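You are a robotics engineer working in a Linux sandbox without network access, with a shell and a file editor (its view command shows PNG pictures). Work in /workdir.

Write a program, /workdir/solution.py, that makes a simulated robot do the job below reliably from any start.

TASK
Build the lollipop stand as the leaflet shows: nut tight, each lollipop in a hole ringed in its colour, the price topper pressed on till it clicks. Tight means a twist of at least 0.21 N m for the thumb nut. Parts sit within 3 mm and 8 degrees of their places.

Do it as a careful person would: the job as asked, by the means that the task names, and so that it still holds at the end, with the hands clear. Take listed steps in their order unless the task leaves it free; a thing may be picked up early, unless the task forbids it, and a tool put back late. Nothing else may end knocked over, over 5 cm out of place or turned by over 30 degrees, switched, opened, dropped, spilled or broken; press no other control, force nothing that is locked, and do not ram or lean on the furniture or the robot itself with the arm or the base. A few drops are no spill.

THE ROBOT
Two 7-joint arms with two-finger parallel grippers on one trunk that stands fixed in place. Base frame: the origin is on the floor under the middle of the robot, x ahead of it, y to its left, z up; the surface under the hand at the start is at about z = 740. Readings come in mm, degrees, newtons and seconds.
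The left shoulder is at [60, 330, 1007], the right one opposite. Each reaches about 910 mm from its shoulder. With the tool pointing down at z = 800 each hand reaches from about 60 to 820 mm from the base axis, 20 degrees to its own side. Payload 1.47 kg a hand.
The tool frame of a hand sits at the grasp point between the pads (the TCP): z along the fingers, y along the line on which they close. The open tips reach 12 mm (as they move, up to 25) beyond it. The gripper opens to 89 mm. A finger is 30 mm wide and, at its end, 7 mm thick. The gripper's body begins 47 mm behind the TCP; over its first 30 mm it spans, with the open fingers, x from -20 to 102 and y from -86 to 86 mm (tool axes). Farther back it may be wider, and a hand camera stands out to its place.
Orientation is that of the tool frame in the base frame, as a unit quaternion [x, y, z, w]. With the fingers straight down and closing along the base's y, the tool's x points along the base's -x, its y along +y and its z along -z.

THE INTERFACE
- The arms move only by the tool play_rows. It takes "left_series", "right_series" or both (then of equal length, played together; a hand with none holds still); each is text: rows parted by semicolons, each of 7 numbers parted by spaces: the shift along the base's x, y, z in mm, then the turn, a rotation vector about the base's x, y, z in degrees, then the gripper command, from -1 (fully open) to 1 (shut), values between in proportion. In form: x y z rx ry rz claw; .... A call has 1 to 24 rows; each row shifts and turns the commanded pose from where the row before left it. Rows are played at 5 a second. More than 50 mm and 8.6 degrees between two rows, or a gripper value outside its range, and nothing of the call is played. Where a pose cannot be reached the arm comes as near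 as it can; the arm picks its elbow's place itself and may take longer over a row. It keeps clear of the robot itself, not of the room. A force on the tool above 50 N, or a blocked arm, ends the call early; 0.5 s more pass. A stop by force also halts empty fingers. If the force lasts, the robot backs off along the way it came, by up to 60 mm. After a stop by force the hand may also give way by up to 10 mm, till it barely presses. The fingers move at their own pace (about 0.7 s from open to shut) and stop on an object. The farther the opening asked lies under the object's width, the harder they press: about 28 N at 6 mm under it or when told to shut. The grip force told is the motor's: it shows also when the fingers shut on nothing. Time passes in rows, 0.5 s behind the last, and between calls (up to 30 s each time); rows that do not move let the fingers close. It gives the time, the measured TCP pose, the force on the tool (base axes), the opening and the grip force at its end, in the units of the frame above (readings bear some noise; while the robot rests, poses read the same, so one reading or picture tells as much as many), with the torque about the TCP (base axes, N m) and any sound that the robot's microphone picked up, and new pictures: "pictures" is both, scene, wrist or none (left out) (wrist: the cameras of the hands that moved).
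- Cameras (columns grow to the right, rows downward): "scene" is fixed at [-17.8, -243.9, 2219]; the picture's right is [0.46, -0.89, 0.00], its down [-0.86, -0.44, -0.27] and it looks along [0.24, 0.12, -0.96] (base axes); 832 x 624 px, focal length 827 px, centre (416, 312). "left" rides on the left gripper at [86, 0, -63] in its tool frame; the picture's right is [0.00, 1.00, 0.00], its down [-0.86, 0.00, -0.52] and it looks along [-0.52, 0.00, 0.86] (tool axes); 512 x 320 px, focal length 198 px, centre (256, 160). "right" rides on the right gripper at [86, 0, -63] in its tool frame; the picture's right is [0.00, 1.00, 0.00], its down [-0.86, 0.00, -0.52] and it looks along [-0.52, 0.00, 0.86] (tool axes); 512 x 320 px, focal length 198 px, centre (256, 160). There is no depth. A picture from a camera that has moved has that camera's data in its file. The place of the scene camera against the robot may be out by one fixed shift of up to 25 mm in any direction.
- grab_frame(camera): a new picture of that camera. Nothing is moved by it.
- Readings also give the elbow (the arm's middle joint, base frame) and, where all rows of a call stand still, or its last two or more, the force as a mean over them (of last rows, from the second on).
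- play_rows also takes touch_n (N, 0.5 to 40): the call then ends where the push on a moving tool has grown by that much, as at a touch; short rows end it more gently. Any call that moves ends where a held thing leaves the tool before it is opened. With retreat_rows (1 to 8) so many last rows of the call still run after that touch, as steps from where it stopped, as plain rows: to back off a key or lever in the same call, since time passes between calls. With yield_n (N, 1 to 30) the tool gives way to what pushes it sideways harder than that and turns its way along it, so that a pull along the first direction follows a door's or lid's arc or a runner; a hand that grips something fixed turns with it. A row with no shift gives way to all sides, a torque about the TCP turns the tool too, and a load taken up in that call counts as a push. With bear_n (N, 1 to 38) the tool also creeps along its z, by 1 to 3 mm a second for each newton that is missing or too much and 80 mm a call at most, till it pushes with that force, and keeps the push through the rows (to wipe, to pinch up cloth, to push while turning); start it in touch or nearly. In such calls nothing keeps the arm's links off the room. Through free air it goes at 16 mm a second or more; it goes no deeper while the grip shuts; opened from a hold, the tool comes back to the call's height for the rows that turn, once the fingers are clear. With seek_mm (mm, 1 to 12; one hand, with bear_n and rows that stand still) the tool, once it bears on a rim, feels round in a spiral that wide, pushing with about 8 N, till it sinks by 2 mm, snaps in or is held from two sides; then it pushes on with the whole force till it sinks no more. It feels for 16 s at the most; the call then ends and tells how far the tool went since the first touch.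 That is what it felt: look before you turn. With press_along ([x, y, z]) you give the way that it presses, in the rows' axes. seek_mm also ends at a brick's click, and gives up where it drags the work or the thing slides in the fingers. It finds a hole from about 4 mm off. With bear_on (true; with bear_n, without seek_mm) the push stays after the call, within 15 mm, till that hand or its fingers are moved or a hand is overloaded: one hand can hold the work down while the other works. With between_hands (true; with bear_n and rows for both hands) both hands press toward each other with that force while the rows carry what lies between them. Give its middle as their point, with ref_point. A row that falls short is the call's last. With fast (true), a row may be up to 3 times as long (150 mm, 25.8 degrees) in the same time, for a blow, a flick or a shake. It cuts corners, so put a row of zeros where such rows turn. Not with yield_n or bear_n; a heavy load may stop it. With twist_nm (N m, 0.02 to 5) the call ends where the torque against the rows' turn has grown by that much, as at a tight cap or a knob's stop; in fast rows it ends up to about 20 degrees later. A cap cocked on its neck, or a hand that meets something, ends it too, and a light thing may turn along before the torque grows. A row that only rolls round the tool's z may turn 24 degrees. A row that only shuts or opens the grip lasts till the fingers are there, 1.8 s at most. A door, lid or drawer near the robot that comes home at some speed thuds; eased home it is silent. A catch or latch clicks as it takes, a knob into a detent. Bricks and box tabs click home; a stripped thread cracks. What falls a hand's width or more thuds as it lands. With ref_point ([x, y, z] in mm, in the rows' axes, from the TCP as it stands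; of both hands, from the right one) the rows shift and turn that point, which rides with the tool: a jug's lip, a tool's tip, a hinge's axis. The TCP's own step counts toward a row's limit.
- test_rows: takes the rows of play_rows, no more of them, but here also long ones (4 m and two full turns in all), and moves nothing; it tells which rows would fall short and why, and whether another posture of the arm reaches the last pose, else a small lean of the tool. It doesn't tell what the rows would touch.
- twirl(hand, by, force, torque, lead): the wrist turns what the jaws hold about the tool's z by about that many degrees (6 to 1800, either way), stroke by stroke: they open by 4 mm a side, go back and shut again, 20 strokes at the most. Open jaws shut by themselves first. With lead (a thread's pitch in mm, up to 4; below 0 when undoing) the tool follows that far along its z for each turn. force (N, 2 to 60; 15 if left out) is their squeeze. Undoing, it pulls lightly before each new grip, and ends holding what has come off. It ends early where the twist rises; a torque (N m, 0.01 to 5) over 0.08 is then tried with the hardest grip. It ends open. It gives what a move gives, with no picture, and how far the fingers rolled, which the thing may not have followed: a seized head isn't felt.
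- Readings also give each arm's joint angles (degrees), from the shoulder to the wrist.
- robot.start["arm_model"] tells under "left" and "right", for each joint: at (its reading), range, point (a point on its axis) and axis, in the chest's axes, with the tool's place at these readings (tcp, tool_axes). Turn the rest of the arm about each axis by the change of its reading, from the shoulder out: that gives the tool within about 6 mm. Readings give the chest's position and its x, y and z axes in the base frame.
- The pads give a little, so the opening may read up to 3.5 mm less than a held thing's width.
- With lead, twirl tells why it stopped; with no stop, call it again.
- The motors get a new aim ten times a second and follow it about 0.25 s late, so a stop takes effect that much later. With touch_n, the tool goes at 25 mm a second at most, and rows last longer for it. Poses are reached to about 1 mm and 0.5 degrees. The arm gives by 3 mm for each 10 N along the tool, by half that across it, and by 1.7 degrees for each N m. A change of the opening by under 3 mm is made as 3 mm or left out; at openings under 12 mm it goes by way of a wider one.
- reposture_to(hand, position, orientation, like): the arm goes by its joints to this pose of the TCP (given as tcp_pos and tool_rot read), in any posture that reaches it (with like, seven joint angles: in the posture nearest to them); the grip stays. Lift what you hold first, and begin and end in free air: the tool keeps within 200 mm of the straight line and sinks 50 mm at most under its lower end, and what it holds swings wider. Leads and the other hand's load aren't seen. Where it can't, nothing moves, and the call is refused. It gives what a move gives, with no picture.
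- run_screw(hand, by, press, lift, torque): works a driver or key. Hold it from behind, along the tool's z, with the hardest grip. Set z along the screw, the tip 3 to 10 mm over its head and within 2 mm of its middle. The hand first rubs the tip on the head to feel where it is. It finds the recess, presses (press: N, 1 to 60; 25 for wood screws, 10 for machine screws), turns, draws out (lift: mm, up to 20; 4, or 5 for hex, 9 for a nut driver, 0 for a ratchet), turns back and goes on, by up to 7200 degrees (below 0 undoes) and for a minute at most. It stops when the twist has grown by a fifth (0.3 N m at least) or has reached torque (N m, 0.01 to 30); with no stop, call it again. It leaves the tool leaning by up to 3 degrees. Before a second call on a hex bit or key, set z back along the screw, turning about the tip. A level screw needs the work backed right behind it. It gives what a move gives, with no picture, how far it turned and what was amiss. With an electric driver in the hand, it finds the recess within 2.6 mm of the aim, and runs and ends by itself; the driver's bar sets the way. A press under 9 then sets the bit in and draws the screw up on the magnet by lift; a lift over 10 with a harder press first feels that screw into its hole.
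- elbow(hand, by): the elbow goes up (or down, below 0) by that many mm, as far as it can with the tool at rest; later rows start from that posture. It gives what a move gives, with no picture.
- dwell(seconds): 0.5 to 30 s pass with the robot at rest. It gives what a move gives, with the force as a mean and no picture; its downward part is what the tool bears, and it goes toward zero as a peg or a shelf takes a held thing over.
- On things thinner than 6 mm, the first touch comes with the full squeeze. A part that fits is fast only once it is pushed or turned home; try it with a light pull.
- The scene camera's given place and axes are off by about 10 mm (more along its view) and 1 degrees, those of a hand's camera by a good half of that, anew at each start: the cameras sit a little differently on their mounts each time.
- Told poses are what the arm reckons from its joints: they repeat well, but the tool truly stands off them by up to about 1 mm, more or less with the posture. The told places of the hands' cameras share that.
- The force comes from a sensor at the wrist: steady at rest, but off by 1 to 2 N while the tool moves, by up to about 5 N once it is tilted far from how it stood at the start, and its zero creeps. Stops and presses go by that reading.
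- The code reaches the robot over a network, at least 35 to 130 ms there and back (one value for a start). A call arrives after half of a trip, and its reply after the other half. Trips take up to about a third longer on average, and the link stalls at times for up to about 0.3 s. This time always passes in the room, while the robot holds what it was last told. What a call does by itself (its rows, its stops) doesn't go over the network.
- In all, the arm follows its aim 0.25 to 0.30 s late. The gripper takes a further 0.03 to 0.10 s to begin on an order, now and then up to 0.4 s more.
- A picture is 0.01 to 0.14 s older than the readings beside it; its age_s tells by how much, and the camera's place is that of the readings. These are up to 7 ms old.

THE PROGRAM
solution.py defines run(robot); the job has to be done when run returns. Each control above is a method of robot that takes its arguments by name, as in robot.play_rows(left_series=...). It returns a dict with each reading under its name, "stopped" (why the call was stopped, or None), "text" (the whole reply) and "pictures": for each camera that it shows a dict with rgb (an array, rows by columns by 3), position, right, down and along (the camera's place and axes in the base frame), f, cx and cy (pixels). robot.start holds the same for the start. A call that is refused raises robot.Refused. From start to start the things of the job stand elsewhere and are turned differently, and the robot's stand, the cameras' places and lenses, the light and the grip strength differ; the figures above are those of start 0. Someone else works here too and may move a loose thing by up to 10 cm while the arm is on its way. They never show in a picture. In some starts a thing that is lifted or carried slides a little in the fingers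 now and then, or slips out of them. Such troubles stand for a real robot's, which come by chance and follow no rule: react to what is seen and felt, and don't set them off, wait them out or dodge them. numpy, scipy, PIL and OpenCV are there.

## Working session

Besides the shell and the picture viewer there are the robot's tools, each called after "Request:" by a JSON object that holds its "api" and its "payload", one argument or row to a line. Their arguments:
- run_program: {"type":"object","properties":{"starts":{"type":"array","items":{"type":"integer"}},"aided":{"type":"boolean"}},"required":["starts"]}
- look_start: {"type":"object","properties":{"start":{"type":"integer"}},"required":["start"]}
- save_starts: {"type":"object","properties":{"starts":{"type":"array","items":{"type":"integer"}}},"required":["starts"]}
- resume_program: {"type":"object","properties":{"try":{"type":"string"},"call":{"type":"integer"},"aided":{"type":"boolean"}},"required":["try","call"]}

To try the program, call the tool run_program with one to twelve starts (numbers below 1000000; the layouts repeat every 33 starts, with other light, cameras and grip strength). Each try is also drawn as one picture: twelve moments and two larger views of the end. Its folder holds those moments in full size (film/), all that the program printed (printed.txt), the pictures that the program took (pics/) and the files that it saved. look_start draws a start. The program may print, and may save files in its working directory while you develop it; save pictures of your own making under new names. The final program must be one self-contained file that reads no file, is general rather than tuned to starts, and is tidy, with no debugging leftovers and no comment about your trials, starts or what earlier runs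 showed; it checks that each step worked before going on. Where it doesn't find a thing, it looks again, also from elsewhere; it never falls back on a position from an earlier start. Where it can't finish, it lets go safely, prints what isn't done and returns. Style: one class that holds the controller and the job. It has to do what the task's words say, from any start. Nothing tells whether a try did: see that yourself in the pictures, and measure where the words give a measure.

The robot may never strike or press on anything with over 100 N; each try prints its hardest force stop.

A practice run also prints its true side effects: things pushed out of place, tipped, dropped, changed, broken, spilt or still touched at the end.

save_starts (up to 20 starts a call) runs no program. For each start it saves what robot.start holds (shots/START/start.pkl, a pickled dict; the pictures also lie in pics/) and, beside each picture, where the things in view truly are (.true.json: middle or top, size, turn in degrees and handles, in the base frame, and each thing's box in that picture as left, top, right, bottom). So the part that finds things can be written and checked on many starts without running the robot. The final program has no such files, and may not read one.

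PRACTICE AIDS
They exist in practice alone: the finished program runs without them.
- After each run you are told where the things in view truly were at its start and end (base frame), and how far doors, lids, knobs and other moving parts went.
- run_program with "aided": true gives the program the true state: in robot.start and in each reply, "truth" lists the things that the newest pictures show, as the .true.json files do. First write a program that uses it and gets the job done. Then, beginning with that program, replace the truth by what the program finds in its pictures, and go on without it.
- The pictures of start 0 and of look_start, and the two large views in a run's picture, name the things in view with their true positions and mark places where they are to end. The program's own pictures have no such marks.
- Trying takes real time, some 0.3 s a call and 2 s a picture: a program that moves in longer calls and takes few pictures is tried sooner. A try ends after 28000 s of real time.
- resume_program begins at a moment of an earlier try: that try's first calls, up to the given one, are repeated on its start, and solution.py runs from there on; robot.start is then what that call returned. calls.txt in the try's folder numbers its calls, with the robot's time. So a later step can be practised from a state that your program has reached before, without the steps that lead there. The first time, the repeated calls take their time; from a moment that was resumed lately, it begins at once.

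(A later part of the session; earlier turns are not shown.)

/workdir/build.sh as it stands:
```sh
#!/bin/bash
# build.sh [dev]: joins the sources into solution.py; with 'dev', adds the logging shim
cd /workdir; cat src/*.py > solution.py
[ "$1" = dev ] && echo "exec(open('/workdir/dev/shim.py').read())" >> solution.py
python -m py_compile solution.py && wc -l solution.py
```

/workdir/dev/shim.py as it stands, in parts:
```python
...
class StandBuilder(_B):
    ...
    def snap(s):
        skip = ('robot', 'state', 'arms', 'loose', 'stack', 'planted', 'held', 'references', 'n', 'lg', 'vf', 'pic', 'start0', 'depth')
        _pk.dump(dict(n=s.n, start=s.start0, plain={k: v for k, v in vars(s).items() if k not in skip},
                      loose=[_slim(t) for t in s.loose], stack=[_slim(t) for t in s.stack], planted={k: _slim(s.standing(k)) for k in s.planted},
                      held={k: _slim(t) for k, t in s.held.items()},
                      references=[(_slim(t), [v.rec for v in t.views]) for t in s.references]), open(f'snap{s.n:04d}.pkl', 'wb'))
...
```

View /workdir/runs/031_start67/film.png

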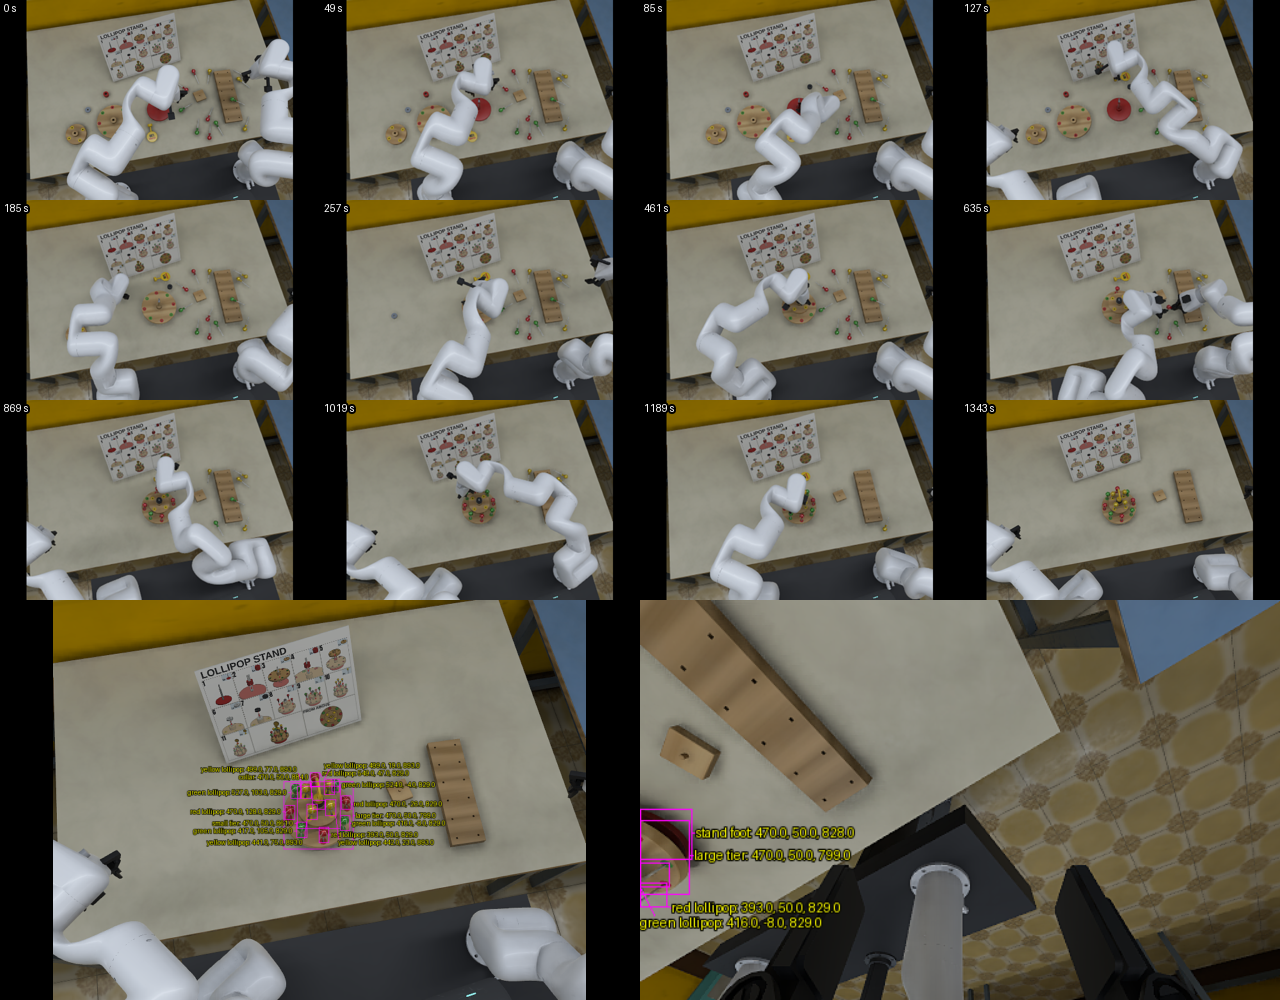

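```bash
cd /workdir && cp solution.py bak/solution_plain_031.py && cp -r src bak/src_031 && ls runs/031_start67 && ./build.sh dev
```

```text
calls.txt
film
film.png
pics
printed.txt
solution.py
2185 solution.py
```

Request:
{"api": "run_program", "payload": {
  "starts": [93,92,97,73,84,80,91,68,69,72,75,77]
}}

```text
start 93: the program ran to its end; ended at 1357 s after 747 calls; force stops 0; side effects: none; picture: runs/032_start93/film.png
truly, at the start (base frame, mm): stand foot middle [569.0, 110.0, 828.0], turned -103.0 degrees; large tier middle [499.0, 326.0, 761.0], turned -19.0 degrees; small tier middle [340.0, 579.0, 759.0], turned 28.0 degrees; spacer middle [572.0, 484.0, 751.0], turned -62.0 degrees; spacer middle [680.0, 412.0, 751.0], turned -34.0 degrees; collar middle [425.0, 101.0, 744.0], turned 71.0 degrees; red lollipop middle [536.0, -8.0, 748.0], turned -84.0 degrees; red lollipop middle [688.0, -77.0, 748.0], turned 17.0 degrees; red lollipop middle [361.0, -228.0, 748.0], turned -98.0 degrees; red lollipop middle [340.0, -355.0, 748.0], turned 107.0 degrees; green lollipop middle [263.0, -341.0, 741.0], turned 40.0 degrees; green lollipop middle [668.0, -176.0, 748.0], turned 97.0 degrees; green lollipop middle [624.0, -369.0, 748.0], turned -42.0 degrees; green lollipop middle [633.0, -29.0, 748.0], turned -58.0 degrees; yellow lollipop middle [685.0, -368.0, 748.0], turned -66.0 degrees; yellow lollipop middle [553.0, -405.0, 748.0], turned 179.0 degrees
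truly, at the end (base frame, mm): large tier middle [569.0, 110.0, 799.0], turned -14.0 degrees; small tier middle [569.0, 109.0, 861.0], turned -14.0 degrees; collar middle [569.0, 109.0, 884.0], turned 61.0 degrees; red lollipop middle [550.0, 35.0, 829.0], turned -10.0 degrees; red lollipop middle [585.0, 189.0, 829.0], turned 170.0 degrees; red lollipop middle [494.0, 128.0, 829.0], turned -71.0 degrees; red lollipop middle [644.0, 93.0, 829.0], turned 158.0 degrees; green lollipop middle [503.0, 71.0, 829.0], turned -96.0 degrees; green lollipop middle [612.0, 44.0, 829.0], turned 28.0 degrees; green lollipop middle [530.0, 179.0, 829.0], turned -152.0 degrees; green lollipop middle [635.0, 149.0, 829.0], turned 124.0 degrees; yellow lollipop middle [604.0, 135.0, 893.0], turned 0.0 degrees; yellow lollipop middle [548.0, 149.0, 893.0], turned -29.0 degrees; yellow lollipop middle [530.0, 89.0, 893.0], turned 46.0 degrees; yellow lollipop middle [587.0, 75.0, 893.0], turned 62.0 degrees; thumb nut middle [569.0, 110.0, 896.0], turned 96.0 degrees
The stand is built.
calls 747 t 1356.8 cpu 113 stack 8 planted 12 tight True

start 92: the program ran to its end; ended at 1393 s after 731 calls; force stops 0; side effects: none; picture: runs/032_start92/film.png
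truly, at the start (base frame, mm): stand foot middle [394.0, 3.0, 828.0], turned 40.0 degrees; large tier middle [552.0, 213.0, 761.0], turned 0.0 degrees; small tier middle [353.0, 456.0, 759.0], turned 118.0 degrees; spacer middle [566.0, 480.0, 751.0], turned 21.0 degrees; spacer middle [364.0, 184.0, 751.0], turned -119.0 degrees; collar middle [614.0, 374.0, 744.0], turned 114.0 degrees; red lollipop middle [437.0, -479.0, 748.0], turned -16.0 degrees; red lollipop middle [714.0, -191.0, 748.0], turned -107.0 degrees; red lollipop middle [599.0, -484.0, 748.0], turned -50.0 degrees; red lollipop middle [370.0, -304.0, 748.0], turned 88.0 degrees; green lollipop middle [327.0, -305.0, 761.0], turned 143.0 degrees; green lollipop middle [489.0, -321.0, 764.0], turned -145.0 degrees; green lollipop middle [325.0, -248.0, 748.0], turned 119.0 degrees; green lollipop middle [588.0, -112.0, 748.0], turned -102.0 degrees; yellow lollipop middle [375.0, -171.0, 748.0], turned 58.0 degrees; yellow lollipop middle [228.0, -276.0, 744.0], turned 103.0 degrees
truly, at the end (base frame, mm): stand foot middle [394.0, 3.0, 828.0], turned 41.0 degrees; large tier middle [395.0, 3.0, 799.0], turned 41.0 degrees; small tier middle [395.0, 3.0, 861.0], turned 131.0 degrees; spacer middle [395.0, 3.0, 831.0], turned -118.0 degrees; collar middle [394.0, 4.0, 884.0], turned 116.0 degrees; red lollipop middle [446.0, -54.0, 829.0], turned 46.0 degrees; red lollipop middle [453.0, 53.0, 829.0], turned 139.0 degrees; red lollipop middle [338.0, -49.0, 829.0], turned -61.0 degrees; red lollipop middle [340.0, 66.0, 829.0], turned -139.0 degrees; green lollipop middle [318.0, 9.0, 829.0], turned -134.0 degrees; green lollipop middle [390.0, -75.0, 829.0], turned 5.0 degrees; green lollipop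 middle [403.0, 80.0, 829.0], turned 180.0 degrees; green lollipop middle [471.0, -5.0, 829.0], turned 87.0 degrees; yellow lollipop middle [352.0, 4.0, 893.0], turned 165.0 degrees; yellow lollipop middle [438.0, -3.0, 893.0], turned 41.0 degrees; yellow lollipop middle [388.0, -35.0, 893.0], turned 47.0 degrees
[46 pick] Setback: the fingers did not close on the large tier.
[369 pick] Setback: the fingers met something on their way to the green.
The stand is built.
calls 731 t 1393.2 cpu 140 stack 8 planted 12 tight True

start 97: the program ran to its end; ended at 1407 s after 730 calls; force stops 1, the hardest at 50 N; side effects: none; picture: runs/032_start97/film.png
truly, at the start (base frame, mm): stand foot middle [530.0, 203.0, 828.0], turned -180.0 degrees; large tier middle [553.0, 421.0, 761.0], turned 95.0 degrees; small tier middle [348.0, 520.0, 759.0], turned -174.0 degrees; spacer middle [610.0, 690.0, 751.0], turned 71.0 degrees; spacer middle [394.0, 636.0, 751.0], turned 2.0 degrees; collar middle [321.0, 252.0, 744.0], turned 154.0 degrees; red lollipop middle [355.0, -49.0, 748.0], turned 28.0 degrees; red lollipop middle [662.0, -287.0, 748.0], turned -154.0 degrees; red lollipop middle [248.0, -234.0, 748.0], turned 142.0 degrees; red lollipop middle [282.0, -286.0, 748.0], turned 67.0 degrees; green lollipop middle [580.0, -132.0, 748.0], turned -86.0 degrees; green lollipop middle [234.0, 138.0, 745.0], turned 107.0 degrees; green lollipop middle [496.0, 90.0, 748.0], turned -50.0 degrees; green lollipop middle [571.0, 15.0, 748.0], turned 129.0 degrees; yellow lollipop middle [368.0, 108.0, 748.0], turned -112.0 degrees; yellow lollipop middle [300.0, 46.0, 748.0], turned -114.0 degrees
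truly, at the end (base frame, mm): large tier middle [530.0, 203.0, 799.0], turned 90.0 degrees; small tier middle [530.0, 203.0, 861.0], turned 180.0 degrees; collar middle [531.0, 204.0, 884.0], turned 151.0 degrees; red lollipop middle [530.0, 279.0, 829.0], turned 180.0 degrees; red lollipop middle [609.0, 203.0, 829.0], turned 83.0 degrees; red lollipop middle [449.0, 201.0, 829.0], turned 85.0 degrees; red lollipop middle [530.0, 124.0, 829.0], turned 1.0 degrees; green lollipop middle [475.0, 148.0, 829.0], turned -128.0 degrees; green lollipop middle [474.0, 258.0, 829.0], turned -154.0 degrees; green lollipop middle [587.0, 264.0, 829.0], turned 135.0 degrees; green lollipop middle [584.0, 149.0, 829.0], turned 45.0 degrees; yellow lollipop middle [501.0, 178.0, 893.0], turned -8.0 degrees; yellow lollipop middle [560.0, 177.0, 893.0], turned -12.0 degrees; yellow lollipop middle [559.0, 236.0, 893.0], turned 11.0 degrees; yellow lollipop middle [502.0, 236.0, 893.0], turned -56.0 degrees; thumb nut middle [530.0, 203.0, 896.0], turned -5.0 degrees
[296 pick] Setback: the fingers did not close on the red.
The stand is built.
calls 730 t 1406.8 cpu 108 stack 8 planted 12 tight True

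start 73: the program crashed; ended at 740 s after 313 calls; force stops 0; side effects: none; picture: runs/032_start73/film.png
truly, at the start (base frame, mm): stand foot middle [495.0, 8.0, 828.0], turned 56.0 degrees; large tier middle [770.0, 426.0, 761.0], turned 39.0 degrees; small tier middle [351.0, 261.0, 759.0], turned 79.0 degrees; spacer middle [498.0, 277.0, 751.0], turned -151.0 degrees; spacer middle [337.0, 496.0, 751.0], turned 107.0 degrees; collar middle [360.0, 98.0, 744.0], turned -15.0 degrees; red lollipop middle [294.0, -238.0, 748.0], turned -117.0 degrees; red lollipop middle [535.0, -246.0, 748.0], turned 162.0 degrees; red lollipop middle [536.0, -276.0, 748.0], turned 145.0 degrees; red lollipop middle [697.0, -322.0, 748.0], turned -51.0 degrees; green lollipop middle [309.0, -485.0, 748.0], turned -27.0 degrees; green lollipop middle [317.0, -2.0, 748.0], turned 149.0 degrees; green lollipop middle [433.0, -270.0, 748.0], turned -61.0 degrees; green lollipop middle [338.0, -61.0, 748.0], turned 18.0 degrees; yellow lollipop middle [300.0, -414.0, 748.0], turned -70.0 degrees; yellow lollipop middle [284.0, -325.0, 748.0], turned -14.0 degrees
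truly, at the end (base frame, mm): stand foot middle [495.0, 8.0, 828.0], turned 56.0 degrees; large tier middle [494.0, 8.0, 799.0], turned 55.0 degrees; small tier middle [495.0, 7.0, 861.0], turned 56.0 degrees; collar middle [495.0, 8.0, 884.0], turned -15.0 degrees; red lollipop middle [448.0, -54.0, 829.0], turned -29.0 degrees; red lollipop middle [346.0, 193.0, 748.0], turned 58.0 degrees; red lollipop middle [536.0, -276.0, 748.0], turned 145.0 degrees; red lollipop middle [539.0, 71.0, 829.0], turned 155.0 degrees; green lollipop middle [309.0, -485.0, 748.0], turned -27.0 degrees; green lollipop middle [317.0, -2.0, 748.0], turned 149.0 degrees; green lollipop middle [338.0, -61.0, 748.0], turned 18.0 degrees; yellow lollipop middle [300.0, -414.0, 748.0], turned -70.0 degrees; yellow lollipop middle [284.0, -325.0, 748.0], turned -14.0 degrees; yellow lollipop middle [662.0, -247.0, 748.0], turned 107.0 degrees; yellow lollipop middle [382.0, -189.0, 748.0], turned 127.0 degrees; thumb nut middle [495.0, 8.0, 896.0], turned -33.0 degrees
[61 thread] Setback: the large tier has slipped out of the left hand.
[88 pick] Setback: the large tier has slipped out of the left hand.
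[313 pick] Setback: the red has slipped out of the right hand.
Traceback (most recent call last):
  File "<string>", line 97, in run
  File "solution.py", line 2176, in build
    self.work()
    ~~~~~~~~~^^
  File "solution.py", line 2151, in work
    self.persist(lambda: not self.holes(colour), self.plant, colour)
    ~~~~~~~~~~~~^^^^^^^^^^^^^^^^^^^^^^^^^^^^^^^^^^^^^^^^^^^^^^^^^^^^
  File "solution.py", line 2122, in persist
    self.free_hands()
    ~~~~~~~~~~~~~~~^^
  File "<string>", line 76, in g
  File "<string>", line 31, in snap
AttributeError: Can't get local object 'ball.<locals>.edges'

Traceback (most recent call last):
  File "<string>", line 99, in run
  File "<string>", line 31, in snap
AttributeError: Can't get local object 'ball.<locals>.edges'

start 84: the program ran to its end; ended at 1454 s after 756 calls; force stops 0; side effects: none; picture: runs/032_start84/film.png
truly, at the start (base frame, mm): stand foot middle [546.0, 236.0, 828.0], turned 66.0 degrees; large tier middle [540.0, 435.0, 761.0], turned -90.0 degrees; small tier middle [354.0, 351.0, 759.0], turned -126.0 degrees; spacer middle [365.0, 687.0, 751.0], turned 154.0 degrees; spacer middle [766.0, 414.0, 751.0], turned 170.0 degrees; collar middle [403.0, 107.0, 744.0], turned -120.0 degrees; red lollipop middle [316.0, -202.0, 748.0], turned 17.0 degrees; red lollipop middle [614.0, -56.0, 748.0], turned -32.0 degrees; red lollipop middle [412.0, -100.0, 748.0], turned 66.0 degrees; red lollipop middle [639.0, 75.0, 748.0], turned 0.0 degrees; green lollipop middle [374.0, -56.0, 748.0], turned 76.0 degrees; green lollipop middle [515.0, 28.0, 748.0], turned 101.0 degrees; green lollipop middle [703.0, -279.0, 748.0], turned 47.0 degrees; green lollipop middle [543.0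, -62.0, 756.0], turned -41.0 degrees; yellow lollipop middle [553.0, -246.0, 759.0], turned 67.0 degrees; yellow lollipop middle [291.0, -101.0, 748.0], turned -154.0 degrees
truly, at the end (base frame, mm): large tier middle [547.0, 236.0, 799.0], turned -114.0 degrees; small tier middle [546.0, 236.0, 861.0], turned -114.0 degrees; collar middle [546.0, 236.0, 884.0], turned -120.0 degrees; red lollipop middle [516.0, 165.0, 829.0], turned -36.0 degrees; red lollipop middle [617.0, 204.0, 829.0], turned 60.0 degrees; red lollipop middle [477.0, 267.0, 829.0], turned 32.0 degrees; red lollipop middle [576.0, 308.0, 829.0], turned 155.0 degrees; green lollipop middle [519.0, 307.0, 829.0], turned -150.0 degrees; green lollipop middle [572.0, 162.0, 829.0], turned 45.0 degrees; green lollipop middle [621.0, 264.0, 829.0], turned 107.0 degrees; green lollipop middle [475.0, 208.0, 829.0], turned -31.0 degrees; yellow lollipop middle [585.0, 254.0, 893.0], turned 43.0 degrees; yellow lollipop middle [509.0, 225.0, 893.0], turned -15.0 degrees; yellow lollipop middle [563.0, 200.0, 893.0], turned 158.0 degrees; yellow lollipop middle [529.0, 277.0, 893.0], turned 77.0 degrees; thumb nut middle [546.0, 236.0, 896.0], turned 58.0 degrees
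[26 pick] Setback: the spacer has slipped out of the left hand.
[594 hand_over] Setback: the yellow has slipped out of the right hand.
The stand is built.
calls 756 t 1454.2 cpu 128 stack 8 planted 12 tight True

start 80: the program ran to its end; ended at 1406 s after 722 calls; force stops 0; side effects: none; picture: runs/032_start80/film.png
truly, at the start (base frame, mm): stand foot middle [488.0, 81.0, 828.0], turned -30.0 degrees; large tier middle [521.0, 403.0, 761.0], turned -92.0 degrees; small tier middle [385.0, 633.0, 759.0], turned 39.0 degrees; spacer middle [752.0, 440.0, 751.0], turned 0.0 degrees; spacer middle [306.0, 283.0, 751.0], turned 5.0 degrees; collar middle [561.0, 250.0, 744.0], turned 140.0 degrees; red lollipop middle [476.0, -335.0, 748.0], turned 174.0 degrees; red lollipop middle [323.0, -94.0, 748.0], turned -91.0 degrees; red lollipop middle [686.0, -266.0, 748.0], turned 137.0 degrees; red lollipop middle [278.0, -51.0, 748.0], turned 138.0 degrees; green lollipop middle [244.0, 46.0, 748.0], turned -10.0 degrees; green lollipop middle [379.0, -342.0, 748.0], turned -29.0 degrees; green lollipop middle [522.0, -348.0, 748.0], turned -112.0 degrees; green lollipop middle [601.0, -30.0, 748.0], turned -9.0 degrees; yellow lollipop middle [610.0, -93.0, 748.0], turned -62.0 degrees; yellow lollipop middle [647.0, -178.0, 748.0], turned -5.0 degrees
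truly, at the end (base frame, mm): stand foot middle [488.0, 81.0, 828.0], turned -30.0 degrees; large tier middle [488.0, 81.0, 799.0], turned -121.0 degrees; small tier middle [488.0, 81.0, 861.0], turned 61.0 degrees; collar middle [489.0, 81.0, 884.0], turned 141.0 degrees; red lollipop middle [422.0, 120.0, 829.0], turned 99.0 degrees; red lollipop middle [443.0, 11.0, 829.0], turned -31.0 degrees; red lollipop middle [525.0, 149.0, 829.0], turned 149.0 degrees; red lollipop middle [561.0, 41.0, 829.0], turned 61.0 degrees; green lollipop middle [564.0, 104.0, 829.0], turned 163.0 degrees; green lollipop middle [468.0, 155.0, 829.0], turned -160.0 degrees; green lollipop middle [508.0, 7.0, 829.0], turned 37.0 degrees; green lollipop middle [414.0, 62.0, 829.0], turned -43.0 degrees; yellow lollipop middle [525.0, 94.0, 893.0], turned 45.0 degrees; yellow lollipop middle [450.0, 74.0, 893.0], turned -29.0 degrees; yellow lollipop middle [474.0, 121.0, 893.0], turned 75.0 degrees; yellow lollipop middle [495.0, 43.0, 893.0], turned 33.0 degrees
The stand is built.
calls 722 t 1406.2 cpu 100 stack 8 planted 12 tight True

start 91: the program ran to its end; ended at 1443 s after 766 calls; force stops 0; side effects: none; picture: runs/032_start91/film.png
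truly, at the start (base frame, mm): stand foot middle [508.0, 79.0, 828.0], turned -153.0 degrees; large tier middle [677.0, 674.0, 761.0], turned -84.0 degrees; small tier middle [461.0, 503.0, 759.0], turned 172.0 degrees; spacer middle [401.0, 404.0, 751.0], turned -171.0 degrees; spacer middle [647.0, 390.0, 751.0], turned 99.0 degrees; collar middle [397.0, 222.0, 744.0], turned 0.0 degrees; red lollipop middle [347.0, 52.0, 748.0], turned 176.0 degrees; red lollipop middle [439.0, -135.0, 748.0], turned -87.0 degrees; red lollipop middle [686.0, 134.0, 755.0], turned 22.0 degrees; red lollipop middle [363.0, -95.0, 748.0], turned -56.0 degrees; green lollipop middle [347.0, -184.0, 748.0], turned 39.0 degrees; green lollipop middle [315.0, -32.0, 748.0], turned -136.0 degrees; green lollipop middle [644.0, -154.0, 748.0], turned -122.0 degrees; green lollipop middle [638.0, -83.0, 748.0], turned -150.0 degrees; yellow lollipop middle [380.0, -357.0, 748.0], turned -63.0 degrees; yellow lollipop middle [291.0, -130.0, 748.0], turned -179.0 degrees
truly, at the end (base frame, mm): stand foot middle [508.0, 79.0, 828.0], turned -153.0 degrees; large tier middle [508.0, 79.0, 799.0], turned -63.0 degrees; small tier middle [508.0, 79.0, 861.0], turned -154.0 degrees; collar middle [508.0, 79.0, 884.0], turned 8.0 degrees; red lollipop middle [441.0, 43.0, 829.0], turned -96.0 degrees; red lollipop middle [577.0, 114.0, 829.0], turned 121.0 degrees; red lollipop middle [470.0, 153.0, 829.0], turned 137.0 degrees; red lollipop middle [542.0, 10.0, 829.0], turned 28.0 degrees; green lollipop middle [435.0, 103.0, 829.0], turned -33.0 degrees; green lollipop middle [532.0, 152.0, 829.0], turned 165.0 degrees; green lollipop middle [581.0, 55.0, 829.0], turned 62.0 degrees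; green lollipop middle [481.0, 7.0, 829.0], turned -18.0 degrees; yellow lollipop middle [519.0, 121.0, 893.0], turned 61.0 degrees; yellow lollipop middle [466.0, 90.0, 893.0], turned 129.0 degrees; yellow lollipop middle [549.0, 68.0, 893.0], turned -30.0 degrees; yellow lollipop middle [496.0, 42.0, 893.0], turned -38.0 degrees
[113 pick] Setback: the small tier has slipped out of the left hand.
[259 pick] Setback: the red has slipped out of the right hand.
[458 pick] Setback: the green has slipped out of the right hand.
The stand is built.
calls 766 t 1442.8 cpu 130 stack 8 planted 12 tight True

start 68: the program ran to its end; ended at 1338 s after 732 calls; force stops 0; side effects: none; picture: runs/032_start68/film.png
truly, at the start (base frame, mm): stand foot middle [579.0, 56.0, 828.0], turned 82.0 degrees; large tier middle [460.0, 265.0, 761.0], turned -105.0 degrees; small tier middle [404.0, 490.0, 759.0], turned 167.0 degrees; spacer middle [614.0, 250.0, 751.0], turned -72.0 degrees; spacer middle [665.0, 358.0, 751.0], turned -113.0 degrees; collar middle [373.0, -1.0, 744.0], turned 86.0 degrees; red lollipop middle [547.0, -50.0, 748.0], turned -58.0 degrees; red lollipop middle [460.0, -419.0, 748.0], turned 68.0 degrees; red lollipop middle [435.0, -257.0, 748.0], turned 105.0 degrees; red lollipop middle [634.0, -176.0, 748.0], turned -100.0 degrees; green lollipop middle [550.0, -245.0, 748.0], turned 119.0 degrees; green lollipop middle [692.0, -133.0, 748.0], turned -179.0 degrees; green lollipop middle [350.0, -259.0, 748.0], turned -121.0 degrees; green lollipop middle [717.0, -353.0, 748.0], turned 117.0 degrees; yellow lollipop middle [646.0, -421.0, 748.0], turned 141.0 degrees; yellow lollipop middle [435.0, -80.0, 748.0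], turned 163.0 degrees
truly, at the end (base frame, mm): large tier middle [579.0, 56.0, 799.0], turned -99.0 degrees; small tier middle [579.0, 57.0, 861.0], turned 172.0 degrees; collar middle [578.0, 57.0, 884.0], turned 84.0 degrees; red lollipop middle [589.0, 133.0, 829.0], turned 161.0 degrees; red lollipop middle [498.0, 71.0, 829.0], turned -115.0 degrees; red lollipop middle [655.0, 43.0, 829.0], turned 72.0 degrees; red lollipop middle [567.0, -19.0, 829.0], turned -12.0 degrees; green lollipop middle [643.0, 103.0, 829.0], turned 122.0 degrees; green lollipop middle [515.0, 14.0, 829.0], turned -49.0 degrees; green lollipop middle [532.0, 117.0, 829.0], turned -138.0 degrees; green lollipop middle [624.0, -6.0, 829.0], turned 22.0 degrees; yellow lollipop middle [555.0, 93.0, 893.0], turned -26.0 degrees; yellow lollipop middle [544.0, 34.0, 893.0], turned 30.0 degrees; yellow lollipop middle [611.0, 85.0, 893.0], turned 67.0 degrees; yellow lollipop middle [606.0, 25.0, 893.0], turned -40.0 degrees; thumb nut middle [579.0, 56.0, 896.0], turned -118.0 degrees
[627 hand_over] Setback: the yellow has slipped out of the left hand.
The stand is built.
calls 732 t 1337.7 cpu 109 stack 8 planted 12 tight True

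start 69: the program ran to its end; ended at 1275 s after 703 calls; force stops 0; side effects: none; picture: runs/032_start69/film.png
truly, at the start (base frame, mm): stand foot middle [597.0, -23.0, 828.0], turned 89.0 degrees; large tier middle [618.0, 186.0, 761.0], turned -83.0 degrees; small tier middle [431.0, 392.0, 759.0], turned 176.0 degrees; spacer middle [879.0, 309.0, 751.0], turned -37.0 degrees; spacer middle [666.0, 443.0, 751.0], turned -44.0 degrees; collar middle [397.0, -40.0, 744.0], turned 13.0 degrees; red lollipop middle [492.0, -227.0, 748.0], turned 12.0 degrees; red lollipop middle [776.0, -330.0, 748.0], turned 148.0 degrees; red lollipop middle [409.0, -339.0, 768.0], turned -156.0 degrees; green lollipop middle [720.0, -273.0, 748.0], turned -69.0 degrees; green lollipop middle [481.0, -309.0, 748.0], turned -95.0 degrees; green lollipop middle [366.0, -489.0, 748.0], turned 168.0 degrees; green lollipop middle [553.0, -157.0, 748.0], turned 88.0 degrees; yellow lollipop middle [471.0, -507.0, 748.0], turned -121.0 degrees; yellow lollipop middle [724.0, -232.0, 748.0], turned -100.0 degrees; yellow lollipop middle [529.0, -494.0, 748.0], turned -111.0 degrees
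truly, at the end (base frame, mm): stand foot middle [597.0, -23.0, 828.0], turned 89.0 degrees; large tier middle [597.0, -23.0, 799.0], turned -91.0 degrees; small tier middle [597.0, -23.0, 861.0], turned 179.0 degrees; collar middle [597.0, -24.0, 884.0], turned 12.0 degrees; red lollipop middle [673.0, -25.0, 829.0], turned 95.0 degrees; red lollipop middle [599.0, 54.0, 829.0], turned 158.0 degrees; red lollipop middle [593.0, -100.0, 829.0], turned 10.0 degrees; red lollipop middle [520.0, -21.0, 829.0], turned -65.0 degrees; green lollipop middle [651.0, 33.0, 829.0], turned 140.0 degrees; green lollipop middle [650.0, -79.0, 829.0], turned 46.0 degrees; green lollipop middle [541.0, -77.0, 829.0], turned -45.0 degrees; green lollipop middle [544.0, 32.0, 829.0], turned -31.0 degrees; yellow lollipop middle [626.0, -49.0, 893.0], turned 8.0 degrees; yellow lollipop middle [569.0, 8.0, 893.0], turned -26.0 degrees; yellow lollipop middle [569.0, -50.0, 893.0], turned -40.0 degrees; yellow lollipop middle [626.0, 9.0, 893.0], turned 17.0 degrees
[464 hand_over] Setback: the green has slipped out of the left hand.
The stand is built.
calls 703 t 1274.8 cpu 99 stack 8 planted 12 tight True

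start 72: the program ran to its end; ended at 1301 s after 716 calls; force stops 0; side effects: none; picture: runs/032_start72/film.png
truly, at the start (base frame, mm): stand foot middle [610.0, -72.0, 828.0], turned 66.0 degrees; large tier middle [583.0, 175.0, 761.0], turned -114.0 degrees; small tier middle [365.0, 100.0, 759.0], turned -114.0 degrees; spacer middle [376.0, 214.0, 751.0], turned -77.0 degrees; spacer middle [642.0, 333.0, 751.0], turned 108.0 degrees; collar middle [386.0, -144.0, 744.0], turned 89.0 degrees; red lollipop middle [325.0, -433.0, 748.0], turned -28.0 degrees; red lollipop middle [554.0, -209.0, 755.0], turned -171.0 degrees; red lollipop middle [641.0, -217.0, 748.0], turned -167.0 degrees; red lollipop middle [729.0, -526.0, 748.0], turned -102.0 degrees; green lollipop middle [496.0, -361.0, 748.0], turned -121.0 degrees; green lollipop middle [365.0, -544.0, 748.0], turned -124.0 degrees; green lollipop middle [437.0, -227.0, 748.0], turned -124.0 degrees; green lollipop middle [381.0, -333.0, 748.0], turned -57.0 degrees; yellow lollipop middle [468.0, -549.0, 748.0], turned -31.0 degrees; yellow lollipop middle [622.0, -345.0, 748.0], turned 105.0 degrees
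truly, at the end (base frame, mm): large tier middle [610.0, -72.0, 799.0], turned -115.0 degrees; small tier middle [611.0, -72.0, 861.0], turned -116.0 degrees; collar middle [610.0, -73.0, 884.0], turned 89.0 degrees; red lollipop middle [541.0, -40.0, 829.0], turned -120.0 degrees; red lollipop middle [681.0, -106.0, 829.0], turned 45.0 degrees; red lollipop middle [642.0, -3.0, 829.0], turned 150.0 degrees; red lollipop middle [576.0, -141.0, 829.0], turned -15.0 degrees; green lollipop middle [636.0, -145.0, 829.0], turned 28.0 degrees; green lollipop middle [532.0, -101.0, 829.0], turned -60.0 degrees; green lollipop middle [584.0, 0.0, 829.0], turned -169.0 degrees; green lollipop middle [682.0, -46.0, 829.0], turned 106.0 degrees; yellow lollipop middle [593.0, -32.0, 893.0], turned 76.0 degrees; yellow lollipop middle [622.0, -110.0, 893.0], turned 44.0 degrees; yellow lollipop middle [573.0, -83.0, 893.0], turned -46.0 degrees; yellow lollipop middle [649.0, -56.0, 893.0], turned 35.0 degrees; thumb nut middle [610.0, -73.0, 896.0], turned 155.0 degrees
[89 pick] Setback: the fingers did not close on the small tier.
The stand is built.
calls 716 t 1300.6 cpu 107 stack 8 planted 12 tight True

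start 75: the program ran to its end; ended at 1199 s after 642 calls; force stops 0; side effects: none; picture: runs/032_start75/film.png
truly, at the start (base frame, mm): stand foot middle [541.0, 204.0, 828.0], turned 156.0 degrees; large tier middle [500.0, 444.0, 761.0], turned -78.0 degrees; small tier middle [312.0, 571.0, 759.0], turned 178.0 degrees; spacer middle [678.0, 530.0, 751.0], turned -110.0 degrees; spacer middle [301.0, 699.0, 751.0], turned -158.0 degrees; collar middle [408.0, 294.0, 744.0], turned -67.0 degrees; red lollipop middle [350.0, 150.0, 748.0], turned 174.0 degrees; red lollipop middle [275.0, -73.0, 748.0], turned -127.0 degrees; red lollipop middle [324.0, -83.0, 748.0], turned 157.0 degrees; red lollipop middle [333.0, -3.0, 748.0], turned 61.0 degrees; green lollipop middle [550.0, -274.0, 748.0], turned 113.0 degrees; green lollipop middle [576.0, -314.0, 748.0], turned -97.0 degrees; green lollipop middle [646.0, -96.0, 748.0], turned -121.0 degrees; green lollipop middle [697.0, -71.0, 748.0], turned -131.0 degrees; yellow lollipop middle [297.0, 186.0, 748.0], turned 4.0 degrees; yellow lollipop middle [284.0, -278.0, 748.0], turned -172.0 degrees
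truly, at the end (base frame, mm): large tier middle [540.0, 204.0, 799.0], turned -112.0 degrees; small tier middle [540.0, 204.0, 861.0], turned 158.0 degrees; collar middle [540.0, 204.0, 884.0], turned -67.0 degrees; red lollipop middle [615.0, 177.0, 829.0], turned 65.0 degrees; red lollipop middle [514.0, 132.0, 829.0], turned -28.0 degrees; red lollipop middle [469.0, 232.0, 829.0], turned -120.0 degrees; red lollipop middle [568.0, 280.0, 829.0], turned 143.0 degrees; green lollipop middle [511.0, 281.0, 829.0], turned -165.0 degrees; green lollipop middle [571.0, 134.0, 829.0], turned 16.0 degrees; green lollipop middle [469.0, 174.0, 829.0], turned -59.0 degrees; green lollipop middle [611.0, 237.0, 829.0], turned 104.0 degrees; yellow lollipop middle [558.0, 170.0, 893.0], turned -15.0 degrees; yellow lollipop middle [579.0, 224.0, 893.0], turned 1.0 degrees; yellow lollipop middle [521.0, 245.0, 893.0], turned 77.0 degrees; yellow lollipop middle [503.0, 192.0, 893.0], turned -15.0 degrees; thumb nut middle [540.0, 204.0, 896.0], turned -8.0 degrees
The stand is built.
calls 642 t 1199.4 cpu 80 stack 8 planted 12 tight True

start 77: the program ran to its end; ended at 1360 s after 723 calls; force stops 0; side effects: none; picture: runs/032_start77/film.png
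truly, at the start (base frame, mm): stand foot middle [434.0, 199.0, 828.0], turned -138.0 degrees; large tier middle [498.0, 527.0, 761.0], turned 24.0 degrees; small tier middle [271.0, 452.0, 759.0], turned 68.0 degrees; spacer middle [555.0, 702.0, 751.0], turned -98.0 degrees; spacer middle [570.0, 327.0, 751.0], turned 79.0 degrees; collar middle [606.0, 140.0, 744.0], turned -176.0 degrees; red lollipop middle [576.0, -329.0, 748.0], turned -163.0 degrees; red lollipop middle [685.0, -159.0, 748.0], turned -129.0 degrees; red lollipop middle [565.0, -272.0, 748.0], turned 134.0 degrees; red lollipop middle [396.0, -291.0, 748.0], turned -100.0 degrees; green lollipop middle [333.0, -298.0, 748.0], turned -123.0 degrees; green lollipop middle [401.0, 85.0, 748.0], turned -82.0 degrees; green lollipop middle [435.0, -307.0, 748.0], turned -68.0 degrees; green lollipop middle [507.0, -281.0, 748.0], turned -49.0 degrees; yellow lollipop middle [564.0, 64.0, 748.0], turned 13.0 degrees; yellow lollipop middle [628.0, -270.0, 748.0], turned -75.0 degrees
truly, at the end (base frame, mm): stand foot middle [434.0, 199.0, 828.0], turned -138.0 degrees; large tier middle [433.0, 199.0, 799.0], turned 41.0 degrees; small tier middle [434.0, 200.0, 861.0], turned 42.0 degrees; collar middle [434.0, 199.0, 884.0], turned 176.0 degrees; red lollipop middle [484.0, 141.0, 829.0], turned 44.0 degrees; red lollipop middle [491.0, 250.0, 829.0], turned 133.0 degrees; red lollipop middle [380.0, 260.0, 829.0], turned 108.0 degrees; red lollipop middle [374.0, 151.0, 829.0], turned -46.0 degrees; green lollipop middle [438.0, 279.0, 829.0], turned 168.0 degrees; green lollipop middle [357.0, 205.0, 829.0], turned -91.0 degrees; green lollipop middle [428.0, 123.0, 829.0], turned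 2.0 degrees; green lollipop middle [511.0, 195.0, 829.0], turned 103.0 degrees; yellow lollipop middle [389.0, 199.0, 893.0], turned 152.0 degrees; yellow lollipop middle [477.0, 200.0, 893.0], turned 24.0 degrees; yellow lollipop middle [429.0, 161.0, 893.0], turned 44.0 degrees; yellow lollipop middle [433.0, 244.0, 893.0], turned 60.0 degrees
The stand is built.
calls 723 t 1359.8 cpu 110 stack 8 planted 12 tight True
```

```bash
cd /workdir && sed -i "s/skip = ('robot', 'state', 'arms', 'loose',/skip = ('robot', 'state', 'arms', 'vacated', 'loose',/" dev/shim.py && grep -n "skip = " dev/shim.py | cut -c1-120; for d in runs/032_*; do echo "== $d: $(grep -c 'leant' $d/log.txt) leant; $(grep -c relocate $d/log.txt) reloc; $(grep -c REFUSED $d/log.txt) refused; $(grep -c ' elbow ' $d/log.txt) elbow; $(grep -c reposture $d/log.txt) repost; snap: $(grep -c 'heard: snap' $d/log.txt); torque: $(grep -c 'torque asked for' $d/log.txt)"; grep -n -i 'leant\|stops so far\|REFUSED\|thud\|crack\|blocked' $d/log.txt | cut -c1-330 | head -6; done
```

```text
30:        skip = ('robot', 'state', 'arms', 'vacated', 'loose', 'stack', 'planted', 'held', 'references', 'n', 'lg', 'v
== runs/032_start68: 0 leant; 6 reloc; 0 refused; 34 elbow; 2 repost; snap: 1; torque: 1
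712:   627 1155.0  r13   l [400.0,-5.6,843.1] g0.0 F[0.5,0.7,0.1] J[43,6,-5,139,70,30,67] e1293 heard: thud | stopped in row 13 (left hand): the held thing left the tool; the commanded pose is now the measured one
== runs/032_start69: 0 leant; 2 reloc; 0 refused; 26 elbow; 0 repost; snap: 1; torque: 1
== runs/032_start72: 0 leant; 4 reloc; 0 refused; 27 elbow; 1 repost; snap: 1; torque: 1
== runs/032_start73: 0 leant; 2 reloc; 0 refused; 11 elbow; 0 repost; snap: 0; torque: 1
87:    61  126.0  r21  [pic] l [697.3,315.8,1058.8] g21.6 F[-0.1,0.0,0.1] J[17,25,-9,75,-26,73,-100] e1251 heard: thud | stopped in row 6 (left hand): the held thing left the tool; the commanded pose is now the measured one
== runs/032_start75: 0 leant; 0 reloc; 0 refused; 28 elbow; 2 repost; snap: 1; torque: 1
== runs/032_start77: 0 leant; 8 reloc; 0 refused; 29 elbow; 0 repost; snap: 1; torque: 1
== runs/032_start80: 0 leant; 4 reloc; 0 refused; 43 elbow; 2 repost; snap: 1; torque: 1
== runs/032_start84: 0 leant; 6 reloc; 0 refused; 35 elbow; 3 repost; snap: 1; torque: 1
709:   594 1180.9  r11   r [398.4,53.3,885.8] g0.0 F[0.0,-0.4,0.0] J[13,5,30,135,71,29,-109] e1295 heard: thud, thud | stopped in row 11 (right hand): the held thing left the tool; the commanded pose is now the measured one
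== runs/032_start91: 0 leant; 4 reloc; 0 refused; 45 elbow; 0 repost; snap: 1; torque: 1
== runs/032_start92: 0 leant; 6 reloc; 0 refused; 28 elbow; 0 repost; snap: 1; torque: 1
== runs/032_start93: 0 leant; 12 reloc; 0 refused; 31 elbow; 0 repost; snap: 1; torque: 1
== runs/032_start97: 0 leant; 4 reloc; 0 refused; 32 elbow; 0 repost; snap: 1; torque: 1
366:   296  687.1  r1   r [246.8,-243.1,773.4] g0.0 F[0.6,0.3,-0.1] J[-10,-21,30,172,36,42,114] e1296 stops so far: 1, the hardest at 50 N | stopped in row 1 (right hand): the force on the tool passed its limit at 50 N (the readings are from after the stop); the commanded pose is now the measured one
369:   297  688.2  r1   l [310.1,561.5,1040.0] g49.9 F[0.3,0.8,0.1] J[-50,-27,6,131,3,76,-11] e1291 stops so far: 1, the hardest at 50 N
370:   298  689.6  r1   r [247.0,-243.1,773.5] g14.9 F[0.7,0.4,-0.1] J[-10,-21,30,172,36,42,114] e1296 stops so far: 1, the hardest at 50 N
371:   299  691.1  r4   r [246.7,-243.3,850.3] g14.9 F[0.5,-0.1,0.0] J[-10,-41,25,168,30,65,118] e1260 stops so far: 1, the hardest at 50 N
372:   301  694.3  r12   r [311.0,-560.5,1039.5] g14.9 F[0.6,0.1,-0.2] J[-12,-30,-24,130,-12,78,4] e1284 stops so far: 1, the hardest at 50 N
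374:   302  697.7  r13  [pic] l [469.8,101.0,1010.0] g88.8 F[-0.1,0.5,-0.1] M[-0.1,-0.02,-0.05] J[-59,-50,80,114,20,70,69] e1202 r [470.8,-500.2,1009.9] g88.8 F[0.7,0.8,0.8] M[-0.16,0.14,0.03] J[25,-14,-57,123,21,64,-96] e1298 stops so far: 1, the hardest at 50 N
```

```bash
cd /workdir && sed -n 352,420p runs/032_start97/log.txt | sed 's/stops so far: 1, the hardest at 50 N//' | cut -c1-260
```

```text
   281  664.9  r2   l [530.2,123.9,898.2] g24.7 F[0.1,0.5,-0.2] J[-10,16,36,112,-12,56,-58] e1278 
   282  665.9  r2   l [529.8,123.2,898.4] g24.7 F[0.4,0.4,-0.2] J[-10,16,36,112,-12,56,-57] e1278 
   283  667.0  r2   l [530.9,122.5,898.2] g24.7 F[0.1,0.6,0.0] J[-10,16,36,112,-12,56,-57] e1277 
   284  669.8  r11 touch_n=3  l [530.8,123.0,877.9] g24.7 F[0.4,0.5,0.5] M[-0.11,0.08,0.01] J[-9,18,36,113,-14,54,-56] e1273 stopped in row 11 (left hand): TOUCH
   285  670.8  r1   l [530.8,123.0,877.8] g37.9 F[0.5,0.5,0.0] J[-9,18,36,113,-14,54,-56] e1273 
   286  672.3  r4  [pic] l [530.6,122.7,923.2] g37.9 F[0.6,0.6,-0.3] J[-10,14,36,110,-10,60,-59] e1281 
# plant red @286
## pick red[ 270.5 -206.5  752.5] az-128 el-7 s0.68 grasp(right [ 247.8 -242.8  769.7] lean[ 9.5 12.7  0. ] yaw54 o16 w4.0 c14.7) @286
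   287  674.0 elbow r0 by=300  l [530.6,122.7,923.0] g37.9 F[0.4,0.7,-0.3] J[-10,14,36,110,-10,60,-59] e1281 left hand out of reach, approached as far as the arm can: row 1
   290  678.7  r16   l [309.8,561.9,1040.1] g37.9 F[0.1,0.9,0.0] J[-51,-27,6,131,3,76,-11] e1291 
   292  682.1  r13  [pic] r [244.8,-244.6,847.2] g43.9 F[0.4,0.2,0.2] J[-10,-40,25,168,30,65,118] e1261 
   293  683.2  r1   r [244.5,-244.7,847.0] g16.1 F[0.4,0.2,0.2] J[-10,-40,25,168,30,65,117] e1261 
   294  684.1  r1   r [244.4,-244.9,804.9] g16.1 F[0.7,0.0,0.2] J[-10,-31,28,171,34,53,115] e1281 
   295  686.1  r7 touch_n=5  r [246.8,-243.0,772.2] g16.1 F[0.6,0.1,0.3] M[-0.03,0.09,0.03] J[-10,-21,30,172,36,42,114] e1297 
   296  687.1  r1   r [246.8,-243.1,773.4] g0.0 F[0.6,0.3,-0.1] J[-10,-21,30,172,36,42,114] e1296  | stopped in row 1 (right hand): the force on the tool passed its limit at 50 N (the readings are from after the stop); the commanded pose is now the measured on
!! SETBACK the fingers did not close on the red
# free_hands @296
   297  688.2  r1   l [310.1,561.5,1040.0] g49.9 F[0.3,0.8,0.1] J[-50,-27,6,131,3,76,-11] e1291 
   298  689.6  r1   r [247.0,-243.1,773.5] g14.9 F[0.7,0.4,-0.1] J[-10,-21,30,172,36,42,114] e1296 
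   299  691.1  r4   r [246.7,-243.3,850.3] g14.9 F[0.5,-0.1,0.0] J[-10,-41,25,168,30,65,118] e1260 
   301  694.3  r12   r [311.0,-560.5,1039.5] g14.9 F[0.6,0.1,-0.2] J[-12,-30,-24,130,-12,78,4] e1284 
# survey @301
   302  697.7  r13  [pic] l [469.8,101.0,1010.0] g88.8 F[-0.1,0.5,-0.1] M[-0.1,-0.02,-0.05] J[-59,-50,80,114,20,70,69] e1202 r [470.8,-500.2,1009.9] g88.8 F[0.7,0.8,0.8] M[-0.16,0.14,0.03] J[25,-14,-57,123,21,64,-96] e1298 
   303  699.6  r6  [pic] l [469.3,291.9,1010.5] g88.8 F[0.1,0.0,0.0] M[-0.06,0.0,-0.02] J[-53,-47,60,137,17,54,50] e1226 r [470.7,-309.6,1009.3] g88.8 F[0.8,0.5,0.8] M[-0.13,0.16,0.04] J[24,-28,-30,141,17,48,-70] e1288 
   304  701.6  r6  [pic] l [469.7,481.6,1010.7] g88.8 F[0.6,0.0,-0.3] M[-0.01,0.03,0.0] J[-64,-35,47,143,10,38,31] e1268 r [470.6,-119.7,1009.4] g88.8 F[1.0,0.6,0.5] M[-0.11,0.17,0.05] J[33,-20,-10,140,22,35,-48] e1300 
   305  705.9  r17  [pic] l [568.8,561.6,1010.7] g88.8 F[0.6,1.2,0.0] M[-0.21,0.1,-0.08] J[-58,19,26,92,24,74,-101] e1269 r [569.9,-40.1,1009.6] g88.8 F[0.3,-0.1,-0.2] M[0.0,0.05,-0.03] J[36,26,8,80,-34,84,109] e1249 
   306  708.6  r6  [pic] l [568.7,371.8,1010.3] g88.8 F[0.2,0.9,0.2] M[-0.16,0.05,-0.05] J[-49,0,33,115,34,62,-92] e1300 r [570.2,-229.2,1009.2] g88.8 F[0.3,0.3,-0.5] M[-0.08,0.04,-0.04] J[22,4,1,110,-34,66,97] e1295 
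   307  710.5  r6  [pic] l [569.2,181.4,1010.5] g88.8 F[0.0,1.3,0.1] M[-0.21,0.03,-0.04] J[-36,-4,43,120,37,48,-74] e1302 r [570.3,-419.5,1009.2] g88.8 F[0.3,0.1,-0.3] M[-0.03,0.05,-0.03] J[10,-3,-10,121,-35,51,79] e1302 
   => survey missing [] planted 3 mounts {'left': array([-6.2, -4. , -8.5, -0.1,  0.2, -0.3]), 'right': array([ 4.9, -2.2,  9.3,  0.3,  0.3, -0.2])}
      foot[530.6 203.4 740. ] yaw0.0 s0.98 st1.00
      block[ 448.9 -215.4  740. ] yaw-0.9 s0.86 st1.00
      leaflet[719.3 158.8 740. ] yaw-5.2 s0.56 st1.00
      peg block[480.4 -23.1 740. ] yaw0.2 s0.78 st1.00
      topper[330.8 319.4 751.7] az-6 el-4 s0.68 st1.00
      red[ 267.5 -203.6  752.5] az-130 el-7 s0.73 st0.27
      green[588.  -28.  752.5] az-120 el-7 s0.77 st0.35
      green[598.3  38.1 752.5] az-140 el-7 s0.67 st0.42
      green[267.9 149.1 752.5] az-162 el-10 s0.80 st0.30
      green[ 557.2 -158.4  752.5] az49 el-7 s0.44 st0.31
      yellow[ 702.8 -164.7  752.5] az-142 el-7 s0.78 st0.40
      yellow[269.2  60.9 752.5] az-24 el-7 s0.74 st0.39
      yellow[ 619.  -105.   752.5] az68 el-7 s0.69 st0.37
      yellow[336.6 121.8 752.5] az-23 el-7 s0.65 st0.38 cpu7.9
# plant red @307
## pick red[ 267.5 -203.6  752.5] az-130 el-7 s0.73 grasp(right [ 243.5 -239.   769.7] lean[10.  12.3  0. ] yaw52 o16 w4.0 c20.7) @307
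   308  719.8 elbow r0 by=300  l [569.2,181.3,1010.5] g88.8 F[0.1,1.1,0.2] J[-36,-4,43,120,37,48,-74] e1302 left hand out of reach, approached as far as the arm can: row 1 | 
   310  723.4  r13   l [308.3,561.6,1040.1] g88.8 F[0.5,0.5,0.1] J[-76,-31,26,130,13,78,-21] e1283 
   312  726.6  r12  [pic] r [243.5,-237.6,844.6] g43.9 F[0.6,0.2,0.2] J[19,-38,-5,170,12,57,136] e1271 
   313  727.9  r1   r [243.7,-237.7,844.6] g16.1 F[0.7,0.2,0.2] J[19,-38,-5,170,12,58,136] e1271 
   314  728.8  r1   r [242.6,-237.8,801.2] g16.1 F[0.6,0.2,0.1] J[20,-28,-5,173,15,45,133] e1289 
   315  730.8  r7 touch_n=5  r [243.4,-237.8,769.3] g16.1 F[0.6,0.1,0.2] M[-0.01,0.09,0.03] J[23,-19,-7,174,19,35,129] e1301 
   316  732.1  r1   r [243.2,-237.9,769.1] g4.1 F[0.7,0.2,0.2] J[23,-19,-7,174,19,35,129] e1301 
   317  733.1  r2   r [242.8,-238.0,781.9] g4.1 F[0.5,0.3,0.0] J[21,-23,-6,174,17,39,131] e1297 
   318  734.4  r3   r [242.4,-238.3,844.5] g4.1 F[0.6,0.7,0.0] J[19,-38,-5,171,12,58,137] e1269 
   => pick ['red[-41.9  -0.   16.9] az-0 el8 s0.75'] cpu0.2
## hand_over right -20 pose([  4.9  -1.4 -14.1] lean[ 44.1 153.8   0. ] yaw164) @318
   320  737.8  r7   r [459.6,-44.4,852.0] g4.1 F[1.0,0.5,0.4] J[38,8,-10,132,54,36,74] e1289 
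   322  742.0  r13   l [458.3,32.4,912.4] g44.9 F[0.2,1.0,0.1] J[-72,-41,86,127,78,75,68] e1230 
   323  743.9  r2  [pic] l [458.2,32.4,911.3] g44.9 F[0.1,0.7,0.0] M[-0.12,0.04,0.0] J[-72,-41,86,127,78,75,68] e1230 r [459.5,-44.3,851.9] g4.1 F[1.1,0.7,0.5] M[-0.14,0.15,0.1] J[38,8,-10,132,54,36,74] e1289 
   324  744.8  r1   l [458.2,31.4,903.1] g44.9 F[0.3,0.8,-0.1] J[-72,-41,88,127,79,74,68] e1228 
   325  747.1  r8 touch_n=4  l [458.4,12.1,873.3] g44.9 F[0.2,0.7,0.4] M[-0.09,0.05,0.0] J[-75,-43,94,126,84,71,67] e1218 
   326  748.3  r1   l [458.8,12.2,873.4] g24.7 F[2.2,1.1,0.3] J[-76,-43,94,126,83,71,67] e1218 
   327  749.4  r1   r [459.8,-44.6,852.2] g25.9 F[1.0,0.7,0.7] J[38,8,-10,132,54,36,74] e1289 
   328  751.4  r3   r [459.7,-74.1,903.6] g25.9 F[1.0,0.4,0.7] J[35,0,-12,134,45,42,80] e1300 
   330  754.6  r12   r [309.7,-559.7,1039.1] g25.9 F[0.8,0.4,0.0] J[12,-39,-41,130,-24,83,16] e1259 
   331  756.0 elbow r0 by=300  r [309.4,-559.2,1038.5] g25.9 F[0.7,0.3,0.1] J[-16,-30,-22,131,-11,78,3] e1286 right hand out of reach, approached as far as the arm can: row 1 | 
   => hand_over ['red[ 0.  0. 15.] az180 el70 s0.75'] cpu0.7
   333  759.0  r11  [pic] l [445.1,201.8,922.0] g24.7 F[0.3,0.6,-0.3] J[-54,-59,72,142,52,57,15] e1171 
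## aim_stick left [450.2 203.  794. ] [[ 0.8  0.5  0.3]
```

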